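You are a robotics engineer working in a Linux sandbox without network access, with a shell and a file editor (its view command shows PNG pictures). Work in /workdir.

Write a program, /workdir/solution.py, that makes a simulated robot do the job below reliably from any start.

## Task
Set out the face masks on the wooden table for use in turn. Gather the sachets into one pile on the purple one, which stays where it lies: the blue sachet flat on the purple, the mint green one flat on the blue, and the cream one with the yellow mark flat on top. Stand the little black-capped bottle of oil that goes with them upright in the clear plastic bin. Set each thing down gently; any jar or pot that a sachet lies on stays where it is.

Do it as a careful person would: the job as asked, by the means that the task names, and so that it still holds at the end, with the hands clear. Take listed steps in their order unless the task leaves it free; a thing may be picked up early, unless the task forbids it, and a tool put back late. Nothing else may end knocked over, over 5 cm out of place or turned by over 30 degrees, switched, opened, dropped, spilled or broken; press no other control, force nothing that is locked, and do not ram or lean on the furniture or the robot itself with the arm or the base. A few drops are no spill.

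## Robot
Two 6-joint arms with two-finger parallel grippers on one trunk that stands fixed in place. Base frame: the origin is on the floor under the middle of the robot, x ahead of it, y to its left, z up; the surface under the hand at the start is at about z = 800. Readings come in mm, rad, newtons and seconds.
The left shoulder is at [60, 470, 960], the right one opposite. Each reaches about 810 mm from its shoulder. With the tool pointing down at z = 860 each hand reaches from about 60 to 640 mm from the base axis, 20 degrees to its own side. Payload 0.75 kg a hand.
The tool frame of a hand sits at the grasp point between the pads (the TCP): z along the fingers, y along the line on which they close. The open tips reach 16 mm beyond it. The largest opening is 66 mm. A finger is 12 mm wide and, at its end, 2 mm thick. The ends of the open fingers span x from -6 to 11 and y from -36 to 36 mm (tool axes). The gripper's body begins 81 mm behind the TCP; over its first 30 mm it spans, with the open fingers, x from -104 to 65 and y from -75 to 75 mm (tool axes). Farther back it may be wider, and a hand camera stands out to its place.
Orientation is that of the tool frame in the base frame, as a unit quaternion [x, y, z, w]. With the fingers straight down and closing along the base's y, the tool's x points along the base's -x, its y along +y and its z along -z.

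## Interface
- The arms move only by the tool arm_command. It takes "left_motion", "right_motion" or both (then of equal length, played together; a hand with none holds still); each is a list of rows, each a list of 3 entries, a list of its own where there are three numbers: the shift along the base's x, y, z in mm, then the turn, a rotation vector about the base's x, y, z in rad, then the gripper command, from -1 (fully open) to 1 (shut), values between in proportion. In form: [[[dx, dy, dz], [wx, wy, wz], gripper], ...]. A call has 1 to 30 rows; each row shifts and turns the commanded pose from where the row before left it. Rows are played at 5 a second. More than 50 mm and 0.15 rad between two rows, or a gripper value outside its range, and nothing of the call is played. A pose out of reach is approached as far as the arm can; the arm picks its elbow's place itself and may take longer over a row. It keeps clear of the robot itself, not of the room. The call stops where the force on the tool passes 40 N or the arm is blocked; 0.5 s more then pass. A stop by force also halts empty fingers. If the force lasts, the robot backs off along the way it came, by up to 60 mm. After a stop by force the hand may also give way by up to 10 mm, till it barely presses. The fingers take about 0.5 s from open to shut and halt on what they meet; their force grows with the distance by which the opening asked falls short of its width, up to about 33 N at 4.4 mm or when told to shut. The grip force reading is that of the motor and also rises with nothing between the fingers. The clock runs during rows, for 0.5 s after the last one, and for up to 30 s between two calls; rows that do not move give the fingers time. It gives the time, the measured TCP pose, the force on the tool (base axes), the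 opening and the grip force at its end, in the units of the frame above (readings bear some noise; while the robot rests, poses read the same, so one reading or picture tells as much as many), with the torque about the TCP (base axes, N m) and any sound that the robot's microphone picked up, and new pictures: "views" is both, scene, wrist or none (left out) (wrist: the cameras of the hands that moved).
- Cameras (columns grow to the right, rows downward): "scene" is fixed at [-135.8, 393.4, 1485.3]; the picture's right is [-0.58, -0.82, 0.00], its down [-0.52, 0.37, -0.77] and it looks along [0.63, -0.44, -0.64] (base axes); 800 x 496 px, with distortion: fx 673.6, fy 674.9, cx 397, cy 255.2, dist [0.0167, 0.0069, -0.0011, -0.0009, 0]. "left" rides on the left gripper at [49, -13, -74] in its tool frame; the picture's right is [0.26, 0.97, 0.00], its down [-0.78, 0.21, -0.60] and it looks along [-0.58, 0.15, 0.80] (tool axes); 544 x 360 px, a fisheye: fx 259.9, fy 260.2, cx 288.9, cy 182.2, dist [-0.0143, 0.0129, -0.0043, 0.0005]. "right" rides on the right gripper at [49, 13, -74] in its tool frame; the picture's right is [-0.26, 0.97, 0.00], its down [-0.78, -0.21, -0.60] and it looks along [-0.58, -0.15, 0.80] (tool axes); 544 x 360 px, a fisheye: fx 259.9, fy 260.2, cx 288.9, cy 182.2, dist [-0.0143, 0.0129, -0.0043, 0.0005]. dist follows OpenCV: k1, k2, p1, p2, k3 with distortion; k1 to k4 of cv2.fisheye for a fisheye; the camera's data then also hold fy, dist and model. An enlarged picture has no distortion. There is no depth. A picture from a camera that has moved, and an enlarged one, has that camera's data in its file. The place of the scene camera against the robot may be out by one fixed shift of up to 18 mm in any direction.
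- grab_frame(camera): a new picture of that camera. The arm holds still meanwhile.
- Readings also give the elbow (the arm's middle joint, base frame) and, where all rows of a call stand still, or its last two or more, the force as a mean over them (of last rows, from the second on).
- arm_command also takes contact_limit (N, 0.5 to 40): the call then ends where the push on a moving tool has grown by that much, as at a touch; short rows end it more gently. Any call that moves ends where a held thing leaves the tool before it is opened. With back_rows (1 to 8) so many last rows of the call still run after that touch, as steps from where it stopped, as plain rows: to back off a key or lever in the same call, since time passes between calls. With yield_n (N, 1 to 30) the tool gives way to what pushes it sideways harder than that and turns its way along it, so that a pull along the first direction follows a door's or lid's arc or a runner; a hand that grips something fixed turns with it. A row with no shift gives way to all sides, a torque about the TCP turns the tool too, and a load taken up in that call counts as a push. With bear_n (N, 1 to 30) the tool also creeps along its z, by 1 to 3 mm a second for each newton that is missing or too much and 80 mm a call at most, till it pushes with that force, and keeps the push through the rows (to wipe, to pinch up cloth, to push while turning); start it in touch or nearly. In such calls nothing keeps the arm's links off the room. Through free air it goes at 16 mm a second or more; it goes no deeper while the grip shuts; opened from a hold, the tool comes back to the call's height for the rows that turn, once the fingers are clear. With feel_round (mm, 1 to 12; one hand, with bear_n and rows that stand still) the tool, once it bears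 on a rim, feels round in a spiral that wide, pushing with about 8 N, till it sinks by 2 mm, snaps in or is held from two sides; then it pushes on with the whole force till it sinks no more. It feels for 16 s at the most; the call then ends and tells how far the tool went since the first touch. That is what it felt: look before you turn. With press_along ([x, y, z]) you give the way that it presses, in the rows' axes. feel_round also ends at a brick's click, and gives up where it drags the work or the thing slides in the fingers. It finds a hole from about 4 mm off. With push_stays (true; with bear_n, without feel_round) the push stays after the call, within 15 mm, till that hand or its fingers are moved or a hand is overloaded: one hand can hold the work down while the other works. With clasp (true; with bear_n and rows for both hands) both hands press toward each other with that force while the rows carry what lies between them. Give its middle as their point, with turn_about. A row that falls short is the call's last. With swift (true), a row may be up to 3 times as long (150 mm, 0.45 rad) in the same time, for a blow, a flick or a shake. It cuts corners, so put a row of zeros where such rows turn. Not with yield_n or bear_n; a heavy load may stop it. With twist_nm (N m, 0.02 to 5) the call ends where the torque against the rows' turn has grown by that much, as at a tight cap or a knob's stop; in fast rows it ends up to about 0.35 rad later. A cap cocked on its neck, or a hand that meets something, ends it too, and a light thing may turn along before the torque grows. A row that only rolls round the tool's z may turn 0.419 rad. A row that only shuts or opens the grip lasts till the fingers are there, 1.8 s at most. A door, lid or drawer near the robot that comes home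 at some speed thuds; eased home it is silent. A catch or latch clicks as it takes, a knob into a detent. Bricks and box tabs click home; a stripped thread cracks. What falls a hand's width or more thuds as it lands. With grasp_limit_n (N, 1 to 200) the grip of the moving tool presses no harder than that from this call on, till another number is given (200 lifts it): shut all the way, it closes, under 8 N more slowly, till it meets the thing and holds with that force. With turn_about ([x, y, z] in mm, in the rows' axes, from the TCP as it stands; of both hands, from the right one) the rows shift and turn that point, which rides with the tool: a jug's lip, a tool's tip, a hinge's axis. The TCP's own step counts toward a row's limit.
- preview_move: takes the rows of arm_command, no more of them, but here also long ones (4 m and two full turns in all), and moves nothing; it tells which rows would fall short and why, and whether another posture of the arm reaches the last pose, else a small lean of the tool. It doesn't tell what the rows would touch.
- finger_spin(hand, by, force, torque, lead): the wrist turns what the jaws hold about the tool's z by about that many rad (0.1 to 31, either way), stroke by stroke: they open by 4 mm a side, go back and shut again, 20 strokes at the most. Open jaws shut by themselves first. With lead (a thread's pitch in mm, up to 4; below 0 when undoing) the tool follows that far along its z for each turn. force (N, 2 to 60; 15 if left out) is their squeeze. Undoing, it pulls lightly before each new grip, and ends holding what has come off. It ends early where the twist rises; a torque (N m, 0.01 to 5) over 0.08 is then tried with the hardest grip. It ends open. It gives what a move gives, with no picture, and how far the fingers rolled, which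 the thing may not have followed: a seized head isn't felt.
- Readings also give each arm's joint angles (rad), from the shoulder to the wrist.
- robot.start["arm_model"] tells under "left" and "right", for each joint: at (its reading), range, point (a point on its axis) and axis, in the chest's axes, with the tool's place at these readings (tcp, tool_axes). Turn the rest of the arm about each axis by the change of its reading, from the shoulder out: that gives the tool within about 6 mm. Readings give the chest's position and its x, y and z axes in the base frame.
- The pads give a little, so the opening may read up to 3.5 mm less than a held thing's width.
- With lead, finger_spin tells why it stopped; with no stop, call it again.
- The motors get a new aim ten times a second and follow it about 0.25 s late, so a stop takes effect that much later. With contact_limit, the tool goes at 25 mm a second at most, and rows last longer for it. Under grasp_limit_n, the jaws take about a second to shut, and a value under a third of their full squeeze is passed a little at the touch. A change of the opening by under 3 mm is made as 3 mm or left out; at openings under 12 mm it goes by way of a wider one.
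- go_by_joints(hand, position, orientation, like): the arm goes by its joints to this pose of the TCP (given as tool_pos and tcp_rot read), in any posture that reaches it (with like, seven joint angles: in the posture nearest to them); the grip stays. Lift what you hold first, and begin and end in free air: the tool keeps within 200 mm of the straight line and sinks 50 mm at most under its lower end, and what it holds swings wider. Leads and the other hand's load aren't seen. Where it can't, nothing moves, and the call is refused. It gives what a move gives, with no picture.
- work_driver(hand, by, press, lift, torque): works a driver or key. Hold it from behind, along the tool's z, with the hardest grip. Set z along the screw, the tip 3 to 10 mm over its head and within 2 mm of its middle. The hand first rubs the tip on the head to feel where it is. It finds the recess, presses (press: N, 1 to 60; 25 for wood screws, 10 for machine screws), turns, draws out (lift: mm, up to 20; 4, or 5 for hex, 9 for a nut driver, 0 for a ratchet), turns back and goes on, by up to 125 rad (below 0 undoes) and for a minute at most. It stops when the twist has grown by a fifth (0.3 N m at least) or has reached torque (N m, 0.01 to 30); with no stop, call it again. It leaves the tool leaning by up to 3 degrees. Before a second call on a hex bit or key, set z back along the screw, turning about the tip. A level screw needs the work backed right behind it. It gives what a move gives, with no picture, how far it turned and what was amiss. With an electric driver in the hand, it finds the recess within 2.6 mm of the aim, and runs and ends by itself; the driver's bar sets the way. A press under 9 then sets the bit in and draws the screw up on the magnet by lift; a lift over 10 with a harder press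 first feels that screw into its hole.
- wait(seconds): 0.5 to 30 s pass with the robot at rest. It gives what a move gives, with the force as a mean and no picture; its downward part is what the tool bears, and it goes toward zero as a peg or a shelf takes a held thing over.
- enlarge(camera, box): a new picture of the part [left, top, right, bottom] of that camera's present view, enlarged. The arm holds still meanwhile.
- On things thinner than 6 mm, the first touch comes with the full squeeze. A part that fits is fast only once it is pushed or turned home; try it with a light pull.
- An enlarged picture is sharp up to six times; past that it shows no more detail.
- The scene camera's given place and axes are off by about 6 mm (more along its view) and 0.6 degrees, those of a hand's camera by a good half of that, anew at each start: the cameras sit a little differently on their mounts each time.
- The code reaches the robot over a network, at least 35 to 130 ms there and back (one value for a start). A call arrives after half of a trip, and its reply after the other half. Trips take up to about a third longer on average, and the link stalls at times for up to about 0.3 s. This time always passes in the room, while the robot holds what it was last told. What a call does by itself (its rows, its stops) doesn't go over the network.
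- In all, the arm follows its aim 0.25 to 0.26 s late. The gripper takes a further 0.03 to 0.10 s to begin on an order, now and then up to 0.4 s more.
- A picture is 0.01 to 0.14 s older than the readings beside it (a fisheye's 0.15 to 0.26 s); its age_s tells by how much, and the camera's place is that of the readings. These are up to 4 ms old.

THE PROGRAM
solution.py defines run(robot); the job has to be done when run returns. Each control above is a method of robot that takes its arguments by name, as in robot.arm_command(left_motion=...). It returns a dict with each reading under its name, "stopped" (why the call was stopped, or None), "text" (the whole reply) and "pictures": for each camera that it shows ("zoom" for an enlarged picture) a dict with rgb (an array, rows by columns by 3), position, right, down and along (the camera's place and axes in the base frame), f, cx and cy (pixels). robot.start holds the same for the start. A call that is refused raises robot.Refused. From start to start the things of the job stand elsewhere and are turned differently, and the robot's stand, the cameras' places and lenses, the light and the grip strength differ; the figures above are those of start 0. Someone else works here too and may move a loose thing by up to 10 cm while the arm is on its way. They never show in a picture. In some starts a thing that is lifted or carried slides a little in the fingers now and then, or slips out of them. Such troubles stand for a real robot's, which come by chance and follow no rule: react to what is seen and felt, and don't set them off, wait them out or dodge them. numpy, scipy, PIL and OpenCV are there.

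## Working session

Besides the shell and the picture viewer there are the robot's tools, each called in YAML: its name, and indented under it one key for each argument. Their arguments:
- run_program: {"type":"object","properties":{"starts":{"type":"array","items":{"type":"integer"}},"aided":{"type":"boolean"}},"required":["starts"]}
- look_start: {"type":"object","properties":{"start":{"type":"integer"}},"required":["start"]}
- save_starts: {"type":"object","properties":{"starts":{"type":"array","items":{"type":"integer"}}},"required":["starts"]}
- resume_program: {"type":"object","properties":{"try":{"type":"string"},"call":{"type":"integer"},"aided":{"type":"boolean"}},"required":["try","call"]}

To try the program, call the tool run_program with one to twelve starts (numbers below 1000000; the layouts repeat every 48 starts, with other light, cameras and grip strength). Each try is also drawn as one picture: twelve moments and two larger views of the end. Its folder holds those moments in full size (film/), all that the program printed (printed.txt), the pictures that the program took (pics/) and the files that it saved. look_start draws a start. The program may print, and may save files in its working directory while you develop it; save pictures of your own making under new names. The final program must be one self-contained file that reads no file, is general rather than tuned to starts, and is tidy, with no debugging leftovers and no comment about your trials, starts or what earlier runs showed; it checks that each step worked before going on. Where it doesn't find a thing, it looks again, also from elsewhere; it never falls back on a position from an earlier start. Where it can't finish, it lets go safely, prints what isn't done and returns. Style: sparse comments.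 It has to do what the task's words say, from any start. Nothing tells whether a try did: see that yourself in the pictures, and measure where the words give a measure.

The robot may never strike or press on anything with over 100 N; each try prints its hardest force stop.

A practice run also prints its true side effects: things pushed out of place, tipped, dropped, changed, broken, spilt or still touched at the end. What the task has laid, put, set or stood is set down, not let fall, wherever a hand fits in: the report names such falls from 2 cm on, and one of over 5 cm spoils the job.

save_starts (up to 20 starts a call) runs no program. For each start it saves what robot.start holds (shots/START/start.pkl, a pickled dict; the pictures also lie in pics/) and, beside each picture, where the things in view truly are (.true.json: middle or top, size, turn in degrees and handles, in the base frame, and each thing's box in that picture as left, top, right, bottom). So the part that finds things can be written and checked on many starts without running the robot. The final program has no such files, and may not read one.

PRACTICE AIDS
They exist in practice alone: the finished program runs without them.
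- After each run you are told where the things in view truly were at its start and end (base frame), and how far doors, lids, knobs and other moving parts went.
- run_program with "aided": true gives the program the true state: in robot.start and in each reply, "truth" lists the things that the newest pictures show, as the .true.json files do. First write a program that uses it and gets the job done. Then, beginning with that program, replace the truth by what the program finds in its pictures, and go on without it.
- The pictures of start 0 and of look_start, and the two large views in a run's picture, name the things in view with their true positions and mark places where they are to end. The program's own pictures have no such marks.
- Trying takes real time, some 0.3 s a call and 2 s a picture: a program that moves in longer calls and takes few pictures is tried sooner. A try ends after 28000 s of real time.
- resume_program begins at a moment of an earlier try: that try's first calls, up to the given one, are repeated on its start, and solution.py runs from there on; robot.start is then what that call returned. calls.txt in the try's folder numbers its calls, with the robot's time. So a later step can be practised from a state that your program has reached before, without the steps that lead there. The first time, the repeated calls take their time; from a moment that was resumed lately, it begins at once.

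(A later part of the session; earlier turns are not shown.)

run_program:
  starts: [577,579,581,583,585,589,591,595,601,606,607,611]
  aided: true

```text
start 577: the program ran to its end; ended at 102 s after 51 calls; force stops 0; side effects: none; picture: runs/099_start577/film.png
truly, at the start (base frame, mm): oil dropper bottle middle [400.0, 49.0, 840.0], turned -90.0 degrees; clear organiser bin top [535.0, -164.0, 803.0], turned 178.0 degrees; face mask sachet middle [370.0, -91.0, 897.0], turned -90.0 degrees; face mask sachet middle [559.0, 69.0, 802.0], turned -168.0 degrees; face mask sachet middle [580.0, 259.0, 855.0], turned -90.0 degrees; face mask sachet middle [380.0, 189.0, 855.0], turned -90.0 degrees; cotton bud pot middle [370.0, -91.0, 847.0], turned -90.0 degrees; lid middle [400.0, 49.0, 874.0], turned -90.0 degrees; clay mask jar middle [380.0, 189.0, 825.0], turned -90.0 degrees; clear organiser bin middle [535.0, -164.0, 837.0], turned 178.0 degrees; face cream jar middle [580.0, 259.0, 825.0], turned -90.0 degrees
truly, at the end (base frame, mm): oil dropper bottle middle [400.0, 49.0, 840.0], turned -90.0 degrees; clear organiser bin top [535.0, -164.0, 803.0], turned 178.0 degrees; face mask sachet middle [582.0, 37.0, 806.0]; face mask sachet middle [559.0, 69.0, 802.0], turned -168.0 degrees; face mask sachet middle [580.0, 259.0, 855.0], turned -90.0 degrees; face mask sachet middle [380.0, 189.0, 855.0], turned -90.0 degrees; lid middle [400.0, 49.0, 874.0], turned -90.0 degrees; clay mask jar middle [380.0, 189.0, 825.0], turned -90.0 degrees; face cream jar middle [580.0, 259.0, 825.0], turned -90.0 degrees; cotton bud pot middle [370.0, -91.0, 847.0], turned -90.0 degrees; clear organiser bin middle [535.0, -164.0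, 837.0], turned 178.0 degrees
views 5
bl ld f0 p20 w1.8/1 Tnan >-21 p47/48 s0 o46 (-7 4 t4) 
 PUSH off [ 20. -32.] [(559, 69, 802), (582, 37, 806)] None #51 Done: the sachets are piled and the bottle stands in the bin.
M223

start 579: the program ran to its end; ended at 156 s after 76 calls; force stops 0; side effects: none; picture: runs/099_start579/film.png
truly, at the start (base frame, mm): oil dropper bottle middle [350.0, 66.0, 840.0], turned -90.0 degrees; clear organiser bin top [451.0, -131.0, 803.0], turned 4.0 degrees; face mask sachet middle [320.0, -74.0, 897.0], turned -90.0 degrees; face mask sachet middle [555.0, 116.0, 802.0], turned -172.0 degrees; face mask sachet middle [530.0, 276.0, 855.0], turned -90.0 degrees; face mask sachet middle [330.0, 206.0, 855.0], turned -90.0 degrees; cotton bud pot middle [320.0, -74.0, 847.0], turned -90.0 degrees; lid middle [350.0, 66.0, 874.0], turned -90.0 degrees; clear organiser bin middle [451.0, -131.0, 837.0], turned 4.0 degrees; clay mask jar middle [330.0, 206.0, 825.0], turned -90.0 degrees; face cream jar middle [530.0, 276.0, 825.0], turned -90.0 degrees
truly, at the end (base frame, mm): oil dropper bottle middle [350.0, 66.0, 840.0], turned -90.0 degrees; clear organiser bin top [451.0, -131.0, 803.0], turned 4.0 degrees; face mask sachet middle [534.0, 122.0, 807.0]; face mask sachet middle [555.0, 116.0, 802.0], turned -172.0 degrees; face mask sachet middle [530.0, 276.0, 855.0], turned -90.0 degrees; face mask sachet middle [330.0, 206.0, 855.0], turned -90.0 degrees; face cream jar middle [530.0, 276.0, 825.0], turned -90.0 degrees; lid middle [350.0, 66.0, 874.0], turned -90.0 degrees; cotton bud pot middle [320.0, -70.0, 847.0], turned -90.0 degrees; clear organiser bin middle [451.0, -131.0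, 837.0], turned 4.0 degrees
views 6
bl ru f90 p20 w1.4/0 w1.8/0 >+30 p38/39 s20 o30 (1 7 t2) 
 PUSH off [-32.  -1.] [(555, 116, 802), (523, 114, 807)] ('l', 'h-37 p85 len30 dir43', array([-2.,  2.])) #62 (14 7 t-2) 
 AFTER [-21.   6.] [(555, 116, 802), (534, 122, 807)] #76 Done: the sachets are piled and the bottle stands in the bin.
M235

start 581: the program ran to its end; ended at 143 s after 68 calls; force stops 0; side effects: none; picture: runs/099_start581/film.png
truly, at the start (base frame, mm): oil dropper bottle middle [348.0, -10.0, 840.0], turned -90.0 degrees; clear organiser bin top [512.0, -211.0, 803.0], turned 71.0 degrees; face mask sachet middle [318.0, -150.0, 897.0], turned -90.0 degrees; face mask sachet middle [532.0, 44.0, 802.0], turned 176.0 degrees; face mask sachet middle [528.0, 200.0, 855.0], turned -90.0 degrees; face mask sachet middle [328.0, 130.0, 855.0], turned -90.0 degrees; cotton bud pot middle [318.0, -150.0, 847.0], turned -90.0 degrees; lid middle [348.0, -10.0, 874.0], turned -90.0 degrees; clay mask jar middle [328.0, 130.0, 825.0], turned -90.0 degrees; clear organiser bin middle [512.0, -211.0, 837.0], turned 71.0 degrees; face cream jar middle [528.0, 200.0, 825.0], turned -90.0 degrees
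truly, at the end (base frame, mm): oil dropper bottle middle [348.0, -10.0, 840.0], turned -90.0 degrees; clear organiser bin top [512.0, -211.0, 803.0], turned 71.0 degrees; face mask sachet middle [531.0, 29.0, 806.0]; face mask sachet middle [532.0, 44.0, 803.0]; face mask sachet middle [528.0, 200.0, 855.0], turned -90.0 degrees; face mask sachet middle [328.0, 130.0, 855.0], turned -90.0 degrees; lid middle [348.0, -10.0, 874.0], turned -90.0 degrees; cotton bud pot middle [318.0, -147.0, 847.0], turned -90.0 degrees; clear organiser bin middle [512.0, -211.0, 837.0], turned 71.0 degrees; clay mask jar middle [328.0, 130.0, 825.0], turned -90.0 degrees; face cream jar middle [528.0, 200.0, 825.0], turned -90.0 degrees
truly, parts that move: dial turns from 0 (shut) to 355 (open) degrees: 0 at the start, 0 to 0 on the way, 0 at the end
views 6
bl ru f90 p20 w1.1/0 w1.8/0 >+28 p47/48 s0 o39 (-23 5 t9) 
 PUSH off [-50. -36.] [(532, 44, 802), (483, 10, 806)] ('r', 'h48 p72 len58 dir-11', array([-1., -9.])) #56 (29 0 t-5) 
 AFTER [ -1. -16.] [(532, 44, 803), (531, 29, 806)] #68 Done: the sachets are piled and the bottle stands in the bin.
M236

start 583: the program ran to its end; ended at 214 s after 102 calls; force stops 0; side effects: none; picture: runs/099_start583/film.png
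truly, at the start (base frame, mm): oil dropper bottle middle [284.0, -60.0, 840.0], turned -90.0 degrees; clear organiser bin top [432.0, -244.0, 803.0], turned -65.0 degrees; face mask sachet middle [254.0, -200.0, 897.0], turned -90.0 degrees; face mask sachet middle [414.0, -50.0, 802.0], turned 0.0 degrees; face mask sachet middle [464.0, 150.0, 855.0], turned -90.0 degrees; face mask sachet middle [264.0, 80.0, 855.0], turned -90.0 degrees; clay mask jar middle [264.0, 80.0, 825.0], turned -90.0 degrees; lid middle [284.0, -60.0, 874.0], turned -90.0 degrees; cotton bud pot middle [254.0, -200.0, 847.0], turned -90.0 degrees; face cream jar middle [464.0, 150.0, 825.0], turned -90.0 degrees; clear organiser bin middle [432.0, -244.0, 837.0], turned -65.0 degrees
truly, at the end (base frame, mm): oil dropper bottle middle [284.0, -60.0, 840.0], turned -90.0 degrees; clear organiser bin top [432.0, -244.0, 803.0], turned -65.0 degrees; face mask sachet middle [418.0, -41.0, 807.0]; face mask sachet middle [410.0, -51.0, 802.0], turned -1.0 degrees; face mask sachet middle [464.0, 150.0, 855.0], turned -90.0 degrees; face mask sachet middle [264.0, 80.0, 855.0], turned -90.0 degrees; lid middle [284.0, -60.0, 874.0], turned -90.0 degrees; clear organiser bin middle [432.0, -244.0, 837.0], turned -65.0 degrees; cotton bud pot middle [254.0, -200.0, 847.0], turned -90.0 degrees; clay mask jar middle [264.0, 80.0, 825.0], turned -90.0 degrees; face cream jar middle [464.0, 150.0, 825.0], turned -90.0 degrees
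views 12
bl ru f102 p20 w1.8/0 w1.8/1 >+26 p57/68 s0 o41 (4 1 t11) 
 PUSH off [43. 11.] [(414, -50, 802), (457, -38, 806)] ('r', 'h26 p59 len44 dir178', array([ 3., -3.])) #90 (-32 17 t-2) 
 AFTER [4. 9.] [(410, -51, 802), (418, -41, 807)] #102 Done: the sachets are piled and the bottle stands in the bin.
M276

start 585: the program ran to its end; ended at 111 s after 55 calls; force stops 0; side effects: none; picture: runs/099_start585/film.png
truly, at the start (base frame, mm): oil dropper bottle middle [400.0, 56.0, 840.0], turned -90.0 degrees; clear organiser bin top [530.0, -134.0, 803.0], turned 0.0 degrees; face mask sachet middle [370.0, -84.0, 897.0], turned -90.0 degrees; face mask sachet middle [527.0, 90.0, 802.0], turned 118.0 degrees; face mask sachet middle [580.0, 266.0, 855.0], turned -90.0 degrees; face mask sachet middle [380.0, 196.0, 855.0], turned -90.0 degrees; cotton bud pot middle [370.0, -84.0, 847.0], turned -90.0 degrees; lid middle [400.0, 56.0, 874.0], turned -90.0 degrees; clay mask jar middle [380.0, 196.0, 825.0], turned -90.0 degrees; clear organiser bin middle [530.0, -134.0, 837.0], turned 0.0 degrees
truly, at the end (base frame, mm): oil dropper bottle middle [400.0, 56.0, 840.0], turned -90.0 degrees; clear organiser bin top [530.0, -134.0, 803.0], turned 0.0 degrees; face mask sachet middle [519.0, 86.0, 807.0]; face mask sachet middle [527.0, 90.0, 802.0], turned 118.0 degrees; face mask sachet middle [580.0, 266.0, 855.0], turned -90.0 degrees; face mask sachet middle [380.0, 196.0, 855.0], turned -90.0 degrees; lid middle [400.0, 56.0, 874.0], turned -90.0 degrees; cotton bud pot middle [370.0, -82.0, 847.0], turned -90.0 degrees; clear organiser bin middle [530.0, -134.0, 837.0], turned 0.0 degrees; clay mask jar middle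 [380.0, 196.0, 825.0], turned -90.0 degrees; face cream jar middle [580.0, 266.0, 825.0], turned -90.0 degrees
views 5
bl ru f90 p20 w2.0/0 w2.0/0 >+41 p47/48 s20 o12 (-18 10 t7) Done: the sachets are piled and the bottle stands in the bin.
M221

start 589: the program ran to its end; ended at 138 s after 70 calls; force stops 0; side effects: none; picture: runs/099_start589/film.png
truly, at the start (base frame, mm): oil dropper bottle middle [400.0, 119.0, 840.0], turned -90.0 degrees; clear organiser bin top [520.0, -184.0, 803.0], turned 168.0 degrees; face mask sachet middle [370.0, -21.0, 897.0], turned -90.0 degrees; face mask sachet middle [553.0, 44.0, 802.0], turned -28.0 degrees; face mask sachet middle [580.0, 329.0, 855.0], turned -90.0 degrees; face mask sachet middle [380.0, 259.0, 855.0], turned -90.0 degrees; clay mask jar middle [380.0, 259.0, 825.0], turned -90.0 degrees; lid middle [400.0, 119.0, 874.0], turned -90.0 degrees; cotton bud pot middle [370.0, -21.0, 847.0], turned -90.0 degrees; clear organiser bin middle [520.0, -184.0, 837.0], turned 168.0 degrees
truly, at the end (base frame, mm): oil dropper bottle middle [400.0, 119.0, 840.0], turned -90.0 degrees; clear organiser bin top [520.0, -184.0, 803.0], turned 168.0 degrees; face mask sachet middle [557.0, 46.0, 807.0]; face mask sachet middle [553.0, 44.0, 802.0], turned -28.0 degrees; face mask sachet middle [580.0, 329.0, 855.0], turned -90.0 degrees; face mask sachet middle [380.0, 259.0, 855.0], turned -90.0 degrees; lid middle [400.0, 119.0, 874.0], turned -90.0 degrees; cotton bud pot middle [371.0, -27.0, 847.0], turned -89.0 degrees; face cream jar middle [580.0, 329.0, 825.0], turned -90.0 degrees; clear organiser bin middle [520.0, -184.0, 837.0], turned 168.0 degrees; dial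 middle [-50.0, -720.0, 868.0], turned to 0.0 degrees (shut 0.0, open 355.0)
truly, parts that move: dial turns from 0 (shut) to 355 (open) degrees: 0 at the start, 0 to 0 on the way, 0 at the end
views 5
bl lu f102 p20 w1.9/0 w2.6/0 >-79 p57/58 s0 o34 (10 -4 t10) 
 PUSH off [-9. 23.] [(553, 44, 802), (544, 66, 807)] ('l', 'h-39 p85 len26 dir-41', array([-0.,  1.])) #56 (33 4 t18) 
 AFTER [3. 2.] [(553, 44, 802), (557, 46, 807)] #70 Done: the sachets are piled and the bottle stands in the bin.
M234

start 591: the program ran to its end; ended at 150 s after 73 calls; force stops 0; side effects: none; picture: runs/099_start591/film.png
truly, at the start (base frame, mm): oil dropper bottle middle [350.0, 25.0, 840.0], turned -90.0 degrees; clear organiser bin top [397.0, -276.0, 803.0], turned 82.0 degrees; face mask sachet middle [320.0, -115.0, 897.0], turned -90.0 degrees; face mask sachet middle [524.0, 36.0, 802.0], turned -69.0 degrees; face mask sachet middle [530.0, 235.0, 855.0], turned -90.0 degrees; face mask sachet middle [330.0, 165.0, 855.0], turned -90.0 degrees; cotton bud pot middle [320.0, -115.0, 847.0], turned -90.0 degrees; lid middle [350.0, 25.0, 874.0], turned -90.0 degrees; clay mask jar middle [330.0, 165.0, 825.0], turned -90.0 degrees; clear organiser bin middle [397.0, -276.0, 837.0], turned 82.0 degrees
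truly, at the end (base frame, mm): oil dropper bottle middle [350.0, 25.0, 840.0], turned -90.0 degrees; clear organiser bin top [397.0, -276.0, 803.0], turned 82.0 degrees; face mask sachet middle [517.0, 41.0, 807.0]; face mask sachet middle [528.0, 36.0, 802.0], turned -69.0 degrees; face mask sachet middle [530.0, 235.0, 855.0], turned -90.0 degrees; face mask sachet middle [330.0, 165.0, 855.0], turned -90.0 degrees; lid middle [350.0, 25.0, 874.0], turned -90.0 degrees; cotton bud pot middle [320.0, -115.0, 847.0], turned -90.0 degrees; clear organiser bin middle [397.0, -276.0, 837.0], turned 82.0 degrees
views 5
bl ru f90 p34 w2.1/2 w1.8/1 >+99 p38/39 s0 o33 (10 6 t5) 
 PUSH off [-40.   7.] [(524, 36, 802), (485, 43, 806)] ('l', 'h-105 p72 len36 dir93', array([-5.,  2.])) #55 (4 -26 t7) 
 AFTER [-8.  6.] [(528, 36, 802), (517, 41, 807)] #73 Done: the sachets are piled and the bottle stands in the bin.
M234

start 595: the program ran to its end; ended at 169 s after 82 calls; force stops 0; side effects: none; picture: runs/099_start595/film.png
truly, at the start (base frame, mm): oil dropper bottle middle [308.0, -60.0, 840.0], turned -90.0 degrees; clear organiser bin top [433.0, -241.0, 803.0], turned -5.0 degrees; face mask sachet middle [278.0, -200.0, 897.0], turned -90.0 degrees; face mask sachet middle [565.0, -23.0, 802.0], turned -54.0 degrees; face mask sachet middle [488.0, 150.0, 855.0], turned -90.0 degrees; face mask sachet middle [288.0, 80.0, 855.0], turned -90.0 degrees; clay mask jar middle [288.0, 80.0, 825.0], turned -90.0 degrees; lid middle [308.0, -60.0, 874.0], turned -90.0 degrees; face cream jar middle [488.0, 150.0, 825.0], turned -90.0 degrees; cotton bud pot middle [278.0, -200.0, 847.0], turned -90.0 degrees; clear organiser bin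 middle [433.0, -241.0, 837.0], turned -5.0 degrees
truly, at the end (base frame, mm): oil dropper bottle middle [308.0, -60.0, 840.0], turned -90.0 degrees; clear organiser bin top [433.0, -241.0, 803.0], turned -5.0 degrees; face mask sachet middle [561.0, -9.0, 807.0]; face mask sachet middle [565.0, -23.0, 802.0], turned -54.0 degrees; face mask sachet middle [488.0, 150.0, 855.0], turned -90.0 degrees; face mask sachet middle [288.0, 80.0, 855.0], turned -90.0 degrees; lid middle [308.0, -60.0, 874.0], turned -90.0 degrees; clear organiser bin middle [433.0, -241.0, 837.0], turned -5.0 degrees; cotton bud pot middle [278.0, -200.0, 847.0], turned -90.0 degrees; face cream jar middle [488.0, 150.0, 825.0], turned -90.0 degrees; clay mask jar middle [288.0, 80.0, 825.0], turned -90.0 degrees
views 9
bl ru f90 p20 w2.0/1 w2.3/0 >+95 p38/39 s0 o49 (-2 4 t5) 
 PUSH off [-40.  31.] [(565, -23, 802), (526, 9, 806)] ('r', 'h65 p59 len54 dir-119', array([-1., -1.])) #67 <bl0.47 wnan?70>(-23 -30 t22) 
 AFTER [-4. 13.] [(565, -23, 802), (561, -9, 807)] #82 Done: the sachets are piled and the bottle stands in the bin.
M233

start 601: the program ran to its end; ended at 141 s after 70 calls; force stops 0; side effects: none; picture: runs/099_start601/film.png
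truly, at the start (base frame, mm): oil dropper bottle middle [400.0, 31.0, 840.0], turned -90.0 degrees; face mask sachet middle [370.0, -109.0, 897.0], turned -90.0 degrees; face mask sachet middle [576.0, 20.0, 802.0], turned 179.0 degrees; face mask sachet middle [580.0, 241.0, 855.0], turned -90.0 degrees; face mask sachet middle [380.0, 171.0, 855.0], turned -90.0 degrees; cotton bud pot middle [370.0, -109.0, 847.0], turned -90.0 degrees; lid middle [400.0, 31.0, 874.0], turned -90.0 degrees; clay mask jar middle [380.0, 171.0, 825.0], turned -90.0 degrees; clear organiser bin middle [521.0, -185.0, 837.0], turned 5.0 degrees
truly, at the end (base frame, mm): oil dropper bottle middle [400.0, 31.0, 840.0], turned -90.0 degrees; clear organiser bin top [521.0, -185.0, 803.0], turned 5.0 degrees; face mask sachet middle [581.0, 27.0, 807.0]; face mask sachet middle [575.0, 16.0, 802.0], turned 179.0 degrees; face mask sachet middle [580.0, 241.0, 855.0], turned -90.0 degrees; face mask sachet middle [380.0, 171.0, 855.0], turned -90.0 degrees; lid middle [400.0, 31.0, 874.0], turned -90.0 degrees; cotton bud pot middle [370.0, -107.0, 847.0], turned -90.0 degrees; clear organiser bin middle [521.0, -185.0, 837.0], turned 5.0 degrees
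views 5
bl ru f90 p20 w1.6/0 w1.8/1 >+34 p47/48 s45 o39 (-1 -2 t-6) 
 PUSH off [15. 33.] [(576, 20, 802), (590, 54, 807)] ('l', 'h1 p59 len32 dir-127', array([2., 6.])) #55 (-23 -17 t1) 
 AFTER [6. 9.] [(575, 16, 802), (581, 27, 807)] #70 Done: the sachets are piled and the bottle stands in the bin.
M236

start 606: the program ran to its end; ended at 136 s after 68 calls; force stops 0; side effects: none; picture: runs/099_start606/film.png
truly, at the start (base frame, mm): oil dropper bottle middle [343.0, -10.0, 840.0], turned -90.0 degrees; clear organiser bin top [486.0, -213.0, 803.0], turned 97.0 degrees; face mask sachet middle [313.0, -150.0, 897.0], turned -90.0 degrees; face mask sachet middle [531.0, -26.0, 802.0], turned 76.0 degrees; face mask sachet middle [523.0, 200.0, 855.0], turned -90.0 degrees; face mask sachet middle [323.0, 130.0, 855.0], turned -90.0 degrees; lid middle [343.0, -10.0, 874.0], turned -90.0 degrees; cotton bud pot middle [313.0, -150.0, 847.0], turned -90.0 degrees; clay mask jar middle [323.0, 130.0, 825.0], turned -90.0 degrees; clear organiser bin middle [486.0, -213.0, 837.0], turned 97.0 degrees; face cream jar middle [523.0, 200.0, 825.0], turned -90.0 degrees
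truly, at the end (base frame, mm): oil dropper bottle middle [343.0, -10.0, 840.0], turned -90.0 degrees; clear organiser bin top [486.0, -213.0, 803.0], turned 97.0 degrees; face mask sachet middle [523.0, -32.0, 807.0]; face mask sachet middle [533.0, -26.0, 802.0], turned 76.0 degrees; face mask sachet middle [523.0, 200.0, 855.0], turned -90.0 degrees; face mask sachet middle [323.0, 130.0, 855.0], turned -90.0 degrees; lid middle [343.0, -10.0, 874.0], turned -90.0 degrees; clear organiser bin middle [486.0, -213.0, 837.0], turned 97.0 degrees; cotton bud pot middle [313.0, -150.0, 847.0], turned -90.0 degrees; clay mask jar middle [323.0, 130.0, 825.0], turned -90.0 degrees; face cream jar middle [523.0, 200.0, 825.0], turned -90.0 degrees
views 6
bl rd f0 p20 w1.2/1 >+13 p57/58 s0 o36 (0 6 t3) 
 PUSH off [-34. -10.] [(531, -26, 802), (498, -36, 806)] ('r', 'h24 p85 len30 dir-7', array([-5., -5.])) #54 (23 4 t0) 
 AFTER [-11.  -7.] [(533, -26, 802), (523, -32, 807)] #68 Done: the sachets are piled and the bottle stands in the bin.
M233

start 607: the program ran to its end; ended at 173 s after 89 calls; force stops 0; side effects: none; picture: runs/099_start607/film.png
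truly, at the start (base frame, mm): oil dropper bottle middle [300.0, -60.0, 840.0], turned -90.0 degrees; clear organiser bin top [436.0, -237.0, 803.0], turned -84.0 degrees; face mask sachet middle [270.0, -200.0, 897.0], turned -90.0 degrees; face mask sachet middle [570.0, -20.0, 802.0], turned -139.0 degrees; face mask sachet middle [480.0, 150.0, 855.0], turned -90.0 degrees; face mask sachet middle [280.0, 80.0, 855.0], turned -90.0 degrees; clay mask jar middle [280.0, 80.0, 825.0], turned -90.0 degrees; lid middle [300.0, -60.0, 874.0], turned -90.0 degrees; face cream jar middle [480.0, 150.0, 825.0], turned -90.0 degrees; cotton bud pot middle [270.0, -200.0, 847.0], turned -90.0 degrees; clear organiser bin middle [436.0, -237.0, 837.0], turned -84.0 degrees
truly, at the end (base frame, mm): oil dropper bottle middle [300.0, -60.0, 840.0], turned -90.0 degrees; clear organiser bin top [436.0, -237.0, 803.0], turned -84.0 degrees; face mask sachet middle [561.0, -23.0, 807.0]; face mask sachet middle [570.0, -20.0, 802.0], turned -139.0 degrees; face mask sachet middle [480.0, 150.0, 855.0], turned -90.0 degrees; face mask sachet middle [280.0, 80.0, 855.0], turned -90.0 degrees; clear organiser bin middle [436.0, -237.0, 837.0], turned -84.0 degrees; lid middle [300.0, -60.0, 874.0], turned -90.0 degrees; cotton bud pot middle [270.0, -200.0, 847.0], turned -90.0 degrees; face cream jar middle [480.0, 150.0, 825.0], turned -90.0 degrees; clay mask jar middle [280.0, 80.0, 825.0], turned -90.0 degrees
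views 8
bl ru f102 p20 w1.9/2 w1.9/1 >+34 p57/58 s0 o46 (4 -1 t11) 
 PUSH off [-41.  14.] [(570, -20, 802), (529, -5, 806)] ('r', 'h64 p59 len41 dir-95', array([-4., -7.])) #63 <bl0.47 wnan?66>(11 -15 t11) 
 PUSH off [-26.   7.] [(570, -20, 802), (543, -13, 807)] ('r', 'h42 p59 len26 dir-73', array([-4., -6.])) #76 (20 -33 t12) 
 AFTER [-9. -3.] [(570, -20, 802), (561, -23, 807)] #89 Done: the sachets are piled and the bottle stands in the bin.
M238

start 611: the program ran to its end; ended at 196 s after 95 calls; force stops 0; side effects: none; picture: runs/099_start611/film.png
truly, at the start (base frame, mm): oil dropper bottle middle [283.0, -10.0, 840.0], turned -90.0 degrees; clear organiser bin top [419.0, -242.0, 803.0], turned 93.0 degrees; face mask sachet middle [253.0, -150.0, 897.0], turned -90.0 degrees; face mask sachet middle [476.0, -7.0, 802.0], turned -95.0 degrees; face mask sachet middle [463.0, 200.0, 855.0], turned -90.0 degrees; face mask sachet middle [263.0, 130.0, 855.0], turned -90.0 degrees; lid middle [283.0, -10.0, 874.0], turned -90.0 degrees; cotton bud pot middle [253.0, -150.0, 847.0], turned -90.0 degrees; clay mask jar middle [263.0, 130.0, 825.0], turned -90.0 degrees; face cream jar middle [463.0, 200.0, 825.0], turned -90.0 degrees; clear organiser bin middle [419.0, -242.0, 837.0], turned 93.0 degrees
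truly, at the end (base frame, mm): oil dropper bottle middle [283.0, -10.0, 840.0], turned -90.0 degrees; clear organiser bin top [419.0, -242.0, 803.0], turned 93.0 degrees; face mask sachet middle [483.0, -8.0, 807.0]; face mask sachet middle [476.0, -7.0, 802.0], turned -95.0 degrees; face mask sachet middle [463.0, 200.0, 855.0], turned -90.0 degrees; face mask sachet middle [263.0, 130.0, 855.0], turned -90.0 degrees; lid middle [283.0, -10.0, 874.0], turned -90.0 degrees; clear organiser bin middle [419.0, -242.0, 837.0], turned 93.0 degrees; cotton bud pot middle [253.0, -150.0, 847.0], turned -90.0 degrees; clay mask jar middle [263.0, 130.0, 825.0], turned -90.0 degrees; face cream jar middle [463.0, 200.0, 825.0], turned -90.0 degrees
views 11
bl rd f0 p20 w2.0/3 >+13 p47/48 s0 o49 (-7 1 t0) 
 PUSH off [ 30. -34.] [(476, -7, 802), (508, -40, 806)] ('r', 'h3 p72 len32 dir124', array([13., -7.])) #69 (-10 25 t-7) 
 PUSH off [ 22. -11.] [(476, -7, 802), (498, -17, 807)] ('r', 'h25 p50 len24 dir134', array([-0., -1.])) #82 (-23 37 t-9) 
 AFTER [ 6. -2.] [(476, -7, 802), (483, -8, 807)] #95 Done: the sachets are piled and the bottle stands in the bin.
M239
```

```bash
cd /workdir && cp dev/final_093.py solution.py
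```

```text
(no output)
```

```bash
cd /workdir && cat src/[a-y]_*.py > solution.py && wc solution.py && awk 'length>120' solution.py; grep -n -i -E "TAP\b|spy|truth|open\(|pickle|imwrite" solution.py; python -m py_compile solution.py && cp solution.py dev/final_100.py && cp -r src dev/src_100; md5sum solution.py; diff dev/final_093.py solution.py; ls -d runs/*_start62[5-9] runs/*_start6[3-7]? runs/*_start912 2>/dev/null
```

```text
 1671  9451 79216 solution.py
70427b51a85d732b14bb7c9ff3ac1407  solution.py
1030a1031,1081
> Push = namedtuple('Push', 'hold heading pitch spot stroke outcome')
> FINGERTIP, RUN_UP, GYRATION = 9., 14., 70.
> 
> 
> def push_way(push, place):
>     """Waypoints that set the fingertips down beside a laid sachet (0 to 2), push its edge and leave it."""
>     tip = placed(place, push.spot)
>     rise = tip[2] - TABLE - 1.5 - 4.5 * np.cos(push.pitch)
>     tip += rise * (level(push.heading) / np.tan(push.pitch) - UP)
>     first, stroke = waypoint(tip, push.heading, push.pitch, 5), about(2, place[3]) @ push.stroke
>     clear = shifted(first, stroke * (1 - 10 / norm(stroke)))
>     return np.array([within_reach(push.hold, shifted(first, 150 * UP)), shifted(first, 40 * UP), first,
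>                      shifted(first, stroke), clear, shifted(clear, 40 * UP),
>                      within_reach(push.hold, shifted(clear, 150 * UP))])
> 
> 
> def strokes(place, base, solids):
>     """Pushes on a sachet's edge that stop short of the one beneath: the cost, spot, stroke and outcome, best first."""
>     found, wanted = [], (base - place)[:3] * [1, 1, 0] @ about(2, place[3])
>     for (point, normal), slant in product(zip(EDGE[::2], EDGE_NORMAL[::2]), (0, -.45, .45)):
>         along = -about(2, slant) @ normal
>         drift = (GYRATION ** 2 * along + point * (point @ along)) / (GYRATION ** 2 + point @ point)
>         spin, touch, best = np.cross(point, drift)[2] / GYRATION ** 2, point + FINGERTIP * normal, []
>         for length in np.arange(-RUN_UP, drift @ wanted / (drift @ drift), 2):
>             tip = placed(place, touch + length * along)
>             if rim_distance((tip - base[:3]) @ about(2, base[3]), SACHET, 8) < FINGERTIP:
>                 break
>             if length > 8 and drift @ along > .8:
>                 outcome = np.r_[placed(place, length * drift), place[3] + length * spin]
>                 if clearance(placed(outcome, EDGE), solids) < 1:
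>                     break
>                 cost = norm(wanted - length * drift) + 40 * abs(length * spin) + 3 * abs(slant)
>                 best = [(cost, touch - RUN_UP * along, (RUN_UP + length) * along, outcome)]
>         found += best
>     return sorted(found, key=lambda item: item[0])
> 
> 
> def plan_push(place, base, solids):
>     """A push that brings a laid sachet nearer to the middle of the one beneath, if one is worth the trouble."""
>     def work_out(push):
>         return way_cost(push.hold, push_way(push, place), solids) / 2, push
> 
>     options = []
>     for (cost, *stroke), side, roll, aside, pitch in product(
>             strokes(place, base, solids)[:10], SHOULDER, (90, -90), range(-60, 61, 20), (85, 72, 60, 50, 40)):
>         push = Push(Hold(side, roll * DEG), bearing(side, place) + aside * DEG, pitch * DEG, *stroke)
>         options.append((cost + abs(aside) / 30 + (85 - pitch) / 12, partial(work_out, push)))
>     found = cheapest(options)
>     return found[0][1] if found and found[0][0] < norm((base - place)[:2]) + 3 else None
> 
> 
1131c1182
< RAISED = TABLE + 30
---
> RAISED, JUT = TABLE + 30, 22.
1138c1189
<         self.stands, self.piled = {}, ['purple']
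---
>         self.stands, self.piled, self.pushes = {}, ['purple'], 0
1437a1489,1511
>     def square(self, name):
>         """Pushes the first sachet home by its edge if it juts out far; a later one would drag others along."""
>         def way():
>             return push_way(push, self.world[name])
> 
>         while len(self.piled) == 2 and self.pushes < 2:
>             place, base = self.world[name], self.world['purple']
>             push = norm((place - base)[:2]) > JUT and plan_push(place, base, self.solids())
>             if not push:
>                 return
>             self.pushes += 1
>             arm = self.begin(push.hold, way()[0])
>             if not self.look(arm, name, .25) or norm((self.world[name] - place)[:2]) > 8:
>                 raise Trouble(f'the {name} sachet is not where it was')
>             arm.go(push.hold, way()[:2], exact=True)
>             self.look(arm)
>             path = way()
>             self.world.put(name, push.outcome, [12, 12, 1, .15])
>             arm.go(push.hold, path[1:3], 6, exact=True)
>             arm.go(push.hold, path[2:5], 4)
>             arm.go(push.hold, path[4:], 10)
>             self.check_sachet(name)
> 
1447,1448c1521
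<         place = self.check_sachet(name)
<         if place[2] > RAISED:
---
>         if self.check_sachet(name)[2] > RAISED:
1451c1524,1525
<         if not lies_within(place, self.world[self.piled[-2]], SACHET):
---
>         self.square(name)
>         if not lies_within(self.world[name], self.world[self.piled[-2]], SACHET):
runs/070_start672
runs/071_start672
```

run_program:
  starts: [625,626,627,628,629,630,631,632,633,634,635,636]

```text
start 625: the program ran to its end; ended at 321 s after 180 calls; force stops 0; side effects: none; picture: runs/100_start625/film.png
truly, at the start (base frame, mm): oil dropper bottle middle [400.0, 49.0, 840.0], turned -90.0 degrees; clear organiser bin top [535.0, -164.0, 803.0], turned 178.0 degrees; face mask sachet middle [370.0, -91.0, 897.0], turned -90.0 degrees; face mask sachet middle [559.0, 69.0, 802.0], turned -168.0 degrees; face mask sachet middle [580.0, 259.0, 855.0], turned -90.0 degrees; face mask sachet middle [380.0, 189.0, 855.0], turned -90.0 degrees; cotton bud pot middle [370.0, -91.0, 847.0], turned -90.0 degrees; lid middle [400.0, 49.0, 874.0], turned -90.0 degrees; clay mask jar middle [380.0, 189.0, 825.0], turned -90.0 degrees; clear organiser bin middle [535.0, -164.0, 837.0], turned 178.0 degrees
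truly, at the end (base frame, mm): oil dropper bottle middle [536.0, -162.0, 843.0], turned -143.0 degrees; clear organiser bin top [534.0, -164.0, 803.0], turned 178.0 degrees; face mask sachet middle [540.0, 68.0, 807.0]; face mask sachet middle [559.0, 69.0, 802.0], turned -168.0 degrees; face mask sachet middle [549.0, 69.0, 810.0]; face mask sachet middle [551.0, 68.0, 814.0]; lid middle [380.0, 189.0, 848.0], turned -90.0 degrees
Done: the sachets are piled and the bottle stands in the bin.

start 626: the program ran to its end; ended at 316 s after 172 calls; force stops 0; side effects: none; picture: runs/100_start626/film.png
truly, at the start (base frame, mm): oil dropper bottle middle [400.0, 64.0, 840.0], turned -90.0 degrees; clear organiser bin top [530.0, -126.0, 803.0], turned 0.0 degrees; face mask sachet middle [370.0, -76.0, 897.0], turned -90.0 degrees; face mask sachet middle [552.0, 138.0, 802.0], turned 91.0 degrees; face mask sachet middle [580.0, 274.0, 855.0], turned -90.0 degrees; face mask sachet middle [380.0, 204.0, 855.0], turned -90.0 degrees; cotton bud pot middle [370.0, -76.0, 847.0], turned -90.0 degrees; lid middle [400.0, 64.0, 874.0], turned -90.0 degrees; clay mask jar middle [380.0, 204.0, 825.0], turned -90.0 degrees; clear organiser bin middle [530.0, -126.0, 837.0], turned 0.0 degrees; face cream jar middle [580.0, 274.0, 825.0], turned -90.0 degrees
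truly, at the end (base frame, mm): oil dropper bottle middle [529.0, -122.0, 843.0], turned -141.0 degrees; clear organiser bin top [530.0, -126.0, 803.0], turned 0.0 degrees; face mask sachet middle [559.0, 154.0, 807.0]; face mask sachet middle [552.0, 138.0, 802.0], turned 91.0 degrees; face mask sachet middle [558.0, 148.0, 811.0]; face mask sachet middle [555.0, 146.0, 815.0]; lid middle [380.0, 203.0, 848.0], turned -90.0 degrees
Done: the sachets are piled and the bottle stands in the bin.

start 627: the program ran to its end; ended at 338 s after 179 calls; force stops 0; side effects: none; picture: runs/100_start627/film.png
truly, at the start (base frame, mm): oil dropper bottle middle [350.0, 66.0, 840.0], turned -90.0 degrees; clear organiser bin top [451.0, -131.0, 803.0], turned 4.0 degrees; face mask sachet middle [320.0, -74.0, 897.0], turned -90.0 degrees; face mask sachet middle [555.0, 116.0, 802.0], turned -172.0 degrees; face mask sachet middle [530.0, 276.0, 855.0], turned -90.0 degrees; face mask sachet middle [330.0, 206.0, 855.0], turned -90.0 degrees; cotton bud pot middle [320.0, -74.0, 847.0], turned -90.0 degrees; lid middle [350.0, 66.0, 874.0], turned -90.0 degrees; clear organiser bin middle [451.0, -131.0, 837.0], turned 4.0 degrees; clay mask jar middle [330.0, 206.0, 825.0], turned -90.0 degrees; face cream jar middle [530.0, 276.0, 825.0], turned -90.0 degrees
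truly, at the end (base frame, mm): oil dropper bottle middle [451.0, -129.0, 843.0], turned -140.0 degrees; clear organiser bin top [451.0, -131.0, 803.0], turned 4.0 degrees; face mask sachet middle [556.0, 112.0, 807.0]; face mask sachet middle [555.0, 116.0, 802.0], turned -172.0 degrees; face mask sachet middle [560.0, 111.0, 811.0]; face mask sachet middle [563.0, 106.0, 815.0]; lid middle [330.0, 203.0, 848.0], turned -90.0 degrees; lid middle [530.0, 274.0, 848.0], turned -90.0 degrees; clay mask jar middle [330.0, 203.0, 825.0], turned -90.0 degrees
Done: the sachets are piled and the bottle stands in the bin.

start 628: the program ran to its end; ended at 328 s after 189 calls; force stops 0; side effects: none; picture: runs/100_start628/film.png
truly, at the start (base frame, mm): oil dropper bottle middle [450.0, 66.0, 840.0], turned -90.0 degrees; face mask sachet middle [420.0, -74.0, 897.0], turned -90.0 degrees; face mask sachet middle [615.0, 119.0, 802.0], turned 141.0 degrees; face mask sachet middle [630.0, 276.0, 855.0], turned -90.0 degrees; face mask sachet middle [430.0, 206.0, 855.0], turned -90.0 degrees; cotton bud pot middle [420.0, -74.0, 847.0], turned -90.0 degrees; lid middle [450.0, 66.0, 874.0], turned -90.0 degrees; clay mask jar middle [430.0, 206.0, 825.0], turned -90.0 degrees; clear organiser bin middle [564.0, -148.0, 837.0], turned -175.0 degrees; face cream jar middle [630.0, 276.0, 825.0], turned -90.0 degrees
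truly, at the end (base frame, mm): oil dropper bottle middle [562.0, -148.0, 843.0], turned -135.0 degrees; clear organiser bin top [562.0, -150.0, 803.0], turned -175.0 degrees; face mask sachet middle [644.0, 96.0, 806.0]; face mask sachet middle [613.0, 119.0, 802.0], turned 143.0 degrees; face mask sachet middle [627.0, 108.0, 811.0]; face mask sachet middle [616.0, 112.0, 815.0]; dial middle [0.0, -770.0, 868.0], turned to 0.0 degrees (shut 0.0, open 355.0); lid middle [430.0, 204.0, 848.0], turned -90.0 degrees
truly, parts that move: dial turns from 0 (shut) to 355 (open) degrees: 0 at the start, 0 to 0 on the way, 0 at the end
Done: the sachets are piled and the bottle stands in the bin.

start 629: the program ran to its end; ended at 318 s after 179 calls; force stops 0; side effects: none; picture: runs/100_start629/film.png
truly, at the start (base frame, mm): oil dropper bottle middle [348.0, -10.0, 840.0], turned -90.0 degrees; clear organiser bin top [512.0, -211.0, 803.0], turned 71.0 degrees; face mask sachet middle [318.0, -150.0, 897.0], turned -90.0 degrees; face mask sachet middle [532.0, 44.0, 802.0], turned 176.0 degrees; face mask sachet middle [528.0, 200.0, 855.0], turned -90.0 degrees; face mask sachet middle [328.0, 130.0, 855.0], turned -90.0 degrees; clay mask jar middle [328.0, 130.0, 825.0], turned -90.0 degrees; lid middle [348.0, -10.0, 874.0], turned -90.0 degrees; cotton bud pot middle [318.0, -150.0, 847.0], turned -90.0 degrees; face cream jar middle [528.0, 200.0, 825.0], turned -90.0 degrees; clear organiser bin middle [512.0, -211.0, 837.0], turned 71.0 degrees
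truly, at the end (base frame, mm): oil dropper bottle middle [511.0, -209.0, 843.0], turned -77.0 degrees; face mask sachet middle [495.0, 30.0, 806.0]; face mask sachet middle [532.0, 44.0, 802.0], turned 176.0 degrees; face mask sachet middle [523.0, 31.0, 810.0]; face mask sachet middle [523.0, 38.0, 814.0]
truly, parts that move: dial turns from 0 (shut) to 355 (open) degrees: 0 at the start, 0 to 0 on the way, 0 at the end
Done: the sachets are piled and the bottle stands in the bin.

start 630: the program ran to its end; ended at 337 s after 189 calls; force stops 0; side effects: none; picture: runs/100_start630/film.png
truly, at the start (base frame, mm): oil dropper bottle middle [400.0, 124.0, 840.0], turned -90.0 degrees; clear organiser bin top [517.0, -167.0, 803.0], turned 3.0 degrees; face mask sachet middle [370.0, -16.0, 897.0], turned -90.0 degrees; face mask sachet middle [535.0, 188.0, 802.0], turned 83.0 degrees; face mask sachet middle [580.0, 334.0, 855.0], turned -90.0 degrees; face mask sachet middle [380.0, 264.0, 855.0], turned -90.0 degrees; cotton bud pot middle [370.0, -16.0, 847.0], turned -90.0 degrees; lid middle [400.0, 124.0, 874.0], turned -90.0 degrees; clay mask jar middle [380.0, 264.0, 825.0], turned -90.0 degrees; clear organiser bin middle [517.0, -167.0, 837.0], turned 3.0 degrees; face cream jar middle [580.0, 334.0, 825.0], turned -90.0 degrees
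truly, at the end (base frame, mm): oil dropper bottle middle [520.0, -141.0, 843.0], turned -57.0 degrees; clear organiser bin top [517.0, -167.0, 803.0], turned 3.0 degrees; face mask sachet middle [545.0, 181.0, 807.0]; face mask sachet middle [535.0, 188.0, 802.0], turned 83.0 degrees; face mask sachet middle [551.0, 187.0, 811.0]; face mask sachet middle [543.0, 186.0, 815.0]; lid middle [380.0, 264.0, 848.0], turned -90.0 degrees; clay mask jar middle [380.0, 264.0, 825.0], turned -90.0 degrees; lid middle [580.0, 334.0, 848.0], turned -90.0 degrees
truly, parts that move: dial turns from 0 (shut) to 355 (open) degrees: 0 at the start, 0 to 0 on the way, 0 at the end
Done: the sachets are piled and the bottle stands in the bin.

start 631: the program ran to its end; ended at 406 s after 213 calls; force stops 0; side effects: none; picture: runs/100_start631/film.png
truly, at the start (base frame, mm): oil dropper bottle middle [284.0, -60.0, 840.0], turned -90.0 degrees; clear organiser bin top [432.0, -244.0, 803.0], turned -65.0 degrees; face mask sachet middle [254.0, -200.0, 897.0], turned -90.0 degrees; face mask sachet middle [414.0, -50.0, 802.0], turned 0.0 degrees; face mask sachet middle [464.0, 150.0, 855.0], turned -90.0 degrees; face mask sachet middle [264.0, 80.0, 855.0], turned -90.0 degrees; lid middle [284.0, -60.0, 874.0], turned -90.0 degrees; cotton bud pot middle [254.0, -200.0, 847.0], turned -90.0 degrees; clear organiser bin middle [432.0, -244.0, 837.0], turned -65.0 degrees; clay mask jar middle [264.0, 80.0, 825.0], turned -90.0 degrees; face cream jar middle [464.0, 150.0, 825.0], turned -90.0 degrees
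truly, at the end (base frame, mm): oil dropper bottle middle [433.0, -245.0, 843.0], turned -45.0 degrees; clear organiser bin top [432.0, -244.0, 803.0], turned -65.0 degrees; face mask sachet middle [421.0, -48.0, 807.0]; face mask sachet middle [414.0, -50.0, 802.0], turned 0.0 degrees; face mask sachet middle [416.0, -55.0, 811.0]; face mask sachet middle [422.0, -55.0, 815.0]; lid middle [433.0, -245.0, 877.0], turned -45.0 degrees; cotton bud pot middle [254.0, -200.0, 847.0], turned -90.0 degrees; clear organiser bin middle [432.0, -244.0, 837.0], turned -65.0 degrees
Done: the sachets are piled and the bottle stands in the bin.

start 632: the program ran to its end; ended at 369 s after 192 calls; force stops 0; side effects: none; picture: runs/100_start632/film.png
truly, at the start (base frame, mm): oil dropper bottle middle [400.0, 119.0, 840.0], turned -90.0 degrees; clear organiser bin top [524.0, -116.0, 803.0], turned -4.0 degrees; face mask sachet middle [370.0, -21.0, 897.0], turned -90.0 degrees; face mask sachet middle [595.0, 160.0, 802.0], turned -164.0 degrees; face mask sachet middle [580.0, 329.0, 855.0], turned -90.0 degrees; face mask sachet middle [380.0, 259.0, 855.0], turned -90.0 degrees; cotton bud pot middle [370.0, -21.0, 847.0], turned -90.0 degrees; lid middle [400.0, 119.0, 874.0], turned -90.0 degrees; clay mask jar middle [380.0, 259.0, 825.0], turned -90.0 degrees; clear organiser bin middle [524.0, -116.0, 837.0], turned -4.0 degrees; face cream jar middle [580.0, 329.0, 825.0], turned -90.0 degrees
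truly, at the end (base frame, mm): oil dropper bottle middle [527.0, -90.0, 843.0], turned -68.0 degrees; clear organiser bin top [524.0, -117.0, 803.0], turned -4.0 degrees; face mask sachet middle [607.0, 161.0, 807.0]; face mask sachet middle [595.0, 160.0, 802.0], turned -164.0 degrees; face mask sachet middle [601.0, 160.0, 811.0]; face mask sachet middle [600.0, 161.0, 815.0]; lid middle [380.0, 257.0, 848.0], turned -90.0 degrees; clay mask jar middle [380.0, 257.0, 825.0], turned -90.0 degrees; lid middle [580.0, 326.0, 848.0], turned -90.0 degrees
Done: the sachets are piled and the bottle stands in the bin.

start 633: the program ran to its end; ended at 308 s after 180 calls; force stops 0; side effects: none; picture: runs/100_start633/film.png
truly, at the start (base frame, mm): oil dropper bottle middle [400.0, 56.0, 840.0], turned -90.0 degrees; clear organiser bin top [530.0, -134.0, 803.0], turned 0.0 degrees; face mask sachet middle [370.0, -84.0, 897.0], turned -90.0 degrees; face mask sachet middle [527.0, 90.0, 802.0], turned 118.0 degrees; face mask sachet middle [580.0, 266.0, 855.0], turned -90.0 degrees; face mask sachet middle [380.0, 196.0, 855.0], turned -90.0 degrees; cotton bud pot middle [370.0, -84.0, 847.0], turned -90.0 degrees; lid middle [400.0, 56.0, 874.0], turned -90.0 degrees; clear organiser bin middle [530.0, -134.0, 837.0], turned 0.0 degrees; clay mask jar middle [380.0, 196.0, 825.0], turned -90.0 degrees
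truly, at the end (base frame, mm): oil dropper bottle middle [527.0, -134.0, 843.0], turned -141.0 degrees; clear organiser bin top [530.0, -134.0, 803.0], turned 0.0 degrees; face mask sachet middle [526.0, 90.0, 807.0]; face mask sachet middle [527.0, 90.0, 802.0], turned 118.0 degrees; face mask sachet middle [522.0, 88.0, 811.0]; face mask sachet middle [518.0, 94.0, 815.0]; lid middle [380.0, 195.0, 848.0], turned -90.0 degrees
truly, parts that move: dial turns from 0 (shut) to 355 (open) degrees: 0 at the start, 0 to 0 on the way, 0 at the end
Done: the sachets are piled and the bottle stands in the bin.

start 634: the program ran to its end; ended at 569 s after 320 calls; force stops 1, the hardest at 40 N; side effects: none; picture: runs/100_start634/film.png
truly, at the start (base frame, mm): oil dropper bottle middle [450.0, 149.0, 840.0], turned -90.0 degrees; clear organiser bin top [581.0, -108.0, 803.0], turned -8.0 degrees; face mask sachet middle [420.0, 9.0, 897.0], turned -90.0 degrees; face mask sachet middle [610.0, 174.0, 802.0], turned -140.0 degrees; face mask sachet middle [630.0, 359.0, 855.0], turned -90.0 degrees; face mask sachet middle [430.0, 289.0, 855.0], turned -90.0 degrees; lid middle [450.0, 149.0, 874.0], turned -90.0 degrees; clay mask jar middle [430.0, 289.0, 825.0], turned -90.0 degrees; cotton bud pot middle [420.0, 9.0, 847.0], turned -90.0 degrees; clear organiser bin middle [581.0, -108.0, 837.0], turned -8.0 degrees
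truly, at the end (base frame, mm): oil dropper bottle middle [568.0, -133.0, 843.0], turned -57.0 degrees; clear organiser bin top [581.0, -108.0, 803.0], turned -8.0 degrees; face mask sachet middle [625.0, 169.0, 807.0]; face mask sachet middle [610.0, 174.0, 802.0], turned -140.0 degrees; face mask sachet middle [614.0, 176.0, 810.0]; face mask sachet middle [611.0, 178.0, 814.0]; lid middle [430.0, 287.0, 848.0], turned -90.0 degrees; clay mask jar middle [430.0, 287.0, 825.0], turned -90.0 degrees; dial middle [0.0, -720.0, 868.0], turned to 0.0 degrees (shut 0.0, open 355.0); kitchen timer middle [0.0, -720.0, 837.0], turned -170.0 degrees
truly, parts that move: dial turns from 0 (shut) to 355 (open) degrees: 0 at the start, 0 to 0 on the way, 0 at the end
Setback: the fingers are not well round the bottle
Setback: the right arm stopped: stopped in row 3 (right hand): the force on the tool passed its limit at 40 N (the readings are from after the stop); the commanded pose is now the measured one
Setback: the right arm stopped: stopped in row 3 (right hand): the held thing left the tool; the commanded pose is now the measured one
Done: the sachets are piled and the bottle stands in the bin.

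start 635: the program ran to its end; ended at 383 s after 220 calls; force stops 0; side effects: none; picture: runs/100_start635/film.png
truly, at the start (base frame, mm): oil dropper bottle middle [450.0, 120.0, 840.0], turned -90.0 degrees; clear organiser bin top [550.0, -101.0, 803.0], turned 176.0 degrees; face mask sachet middle [420.0, -20.0, 897.0], turned -90.0 degrees; face mask sachet middle [628.0, 154.0, 802.0], turned -69.0 degrees; face mask sachet middle [630.0, 330.0, 855.0], turned -90.0 degrees; face mask sachet middle [430.0, 260.0, 855.0], turned -90.0 degrees; cotton bud pot middle [420.0, -20.0, 847.0], turned -90.0 degrees; lid middle [450.0, 120.0, 874.0], turned -90.0 degrees; clay mask jar middle [430.0, 260.0, 825.0], turned -90.0 degrees; clear organiser bin middle [550.0, -101.0, 837.0], turned 176.0 degrees; face cream jar middle [630.0, 330.0, 825.0], turned -90.0 degrees
truly, at the end (base frame, mm): oil dropper bottle middle [548.0, -100.0, 843.0], turned -108.0 degrees; clear organiser bin top [550.0, -101.0, 803.0], turned 176.0 degrees; face mask sachet middle [638.0, 149.0, 807.0]; face mask sachet middle [628.0, 154.0, 802.0], turned -69.0 degrees; face mask sachet middle [625.0, 160.0, 811.0]; face mask sachet middle [629.0, 166.0, 815.0]; lid middle [430.0, 260.0, 848.0], turned -90.0 degrees; dial middle [0.0, -720.0, 868.0], turned to 0.0 degrees (shut 0.0, open 355.0); clay mask jar middle [430.0, 260.0, 825.0], turned -90.0 degrees; kitchen timer middle [0.0, -720.0, 837.0], turned -170.0 degrees
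truly, parts that move: dial turns from 0 (shut) to 355 (open) degrees: 0 at the start, 0 to 0 on the way, 0 at the end
Done: the sachets are piled and the bottle stands in the bin.

start 636: the program ran to its end; ended at 320 s after 184 calls; force stops 0; side effects: none; picture: runs/100_start636/film.png
truly, at the start (base frame, mm): oil dropper bottle middle [400.0, -8.0, 840.0], turned -90.0 degrees; face mask sachet middle [370.0, -148.0, 897.0], turned -90.0 degrees; face mask sachet middle [520.0, 44.0, 802.0], turned 174.0 degrees; face mask sachet middle [580.0, 202.0, 855.0], turned -90.0 degrees; face mask sachet middle [380.0, 132.0, 855.0], turned -90.0 degrees; cotton bud pot middle [370.0, -148.0, 847.0], turned -90.0 degrees; clay mask jar middle [380.0, 132.0, 825.0], turned -90.0 degrees; lid middle [400.0, -8.0, 874.0], turned -90.0 degrees; clear organiser bin middle [521.0, -216.0, 837.0], turned -11.0 degrees; face cream jar middle [580.0, 202.0, 825.0], turned -90.0 degrees
truly, at the end (base frame, mm): oil dropper bottle middle [524.0, -213.0, 843.0], turned -144.0 degrees; clear organiser bin top [521.0, -216.0, 803.0], turned -11.0 degrees; face mask sachet middle [547.0, 39.0, 807.0]; face mask sachet middle [520.0, 44.0, 802.0], turned 174.0 degrees; face mask sachet middle [537.0, 40.0, 811.0]; face mask sachet middle [526.0, 41.0, 815.0]
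Done: the sachets are piled and the bottle stands in the bin.
```

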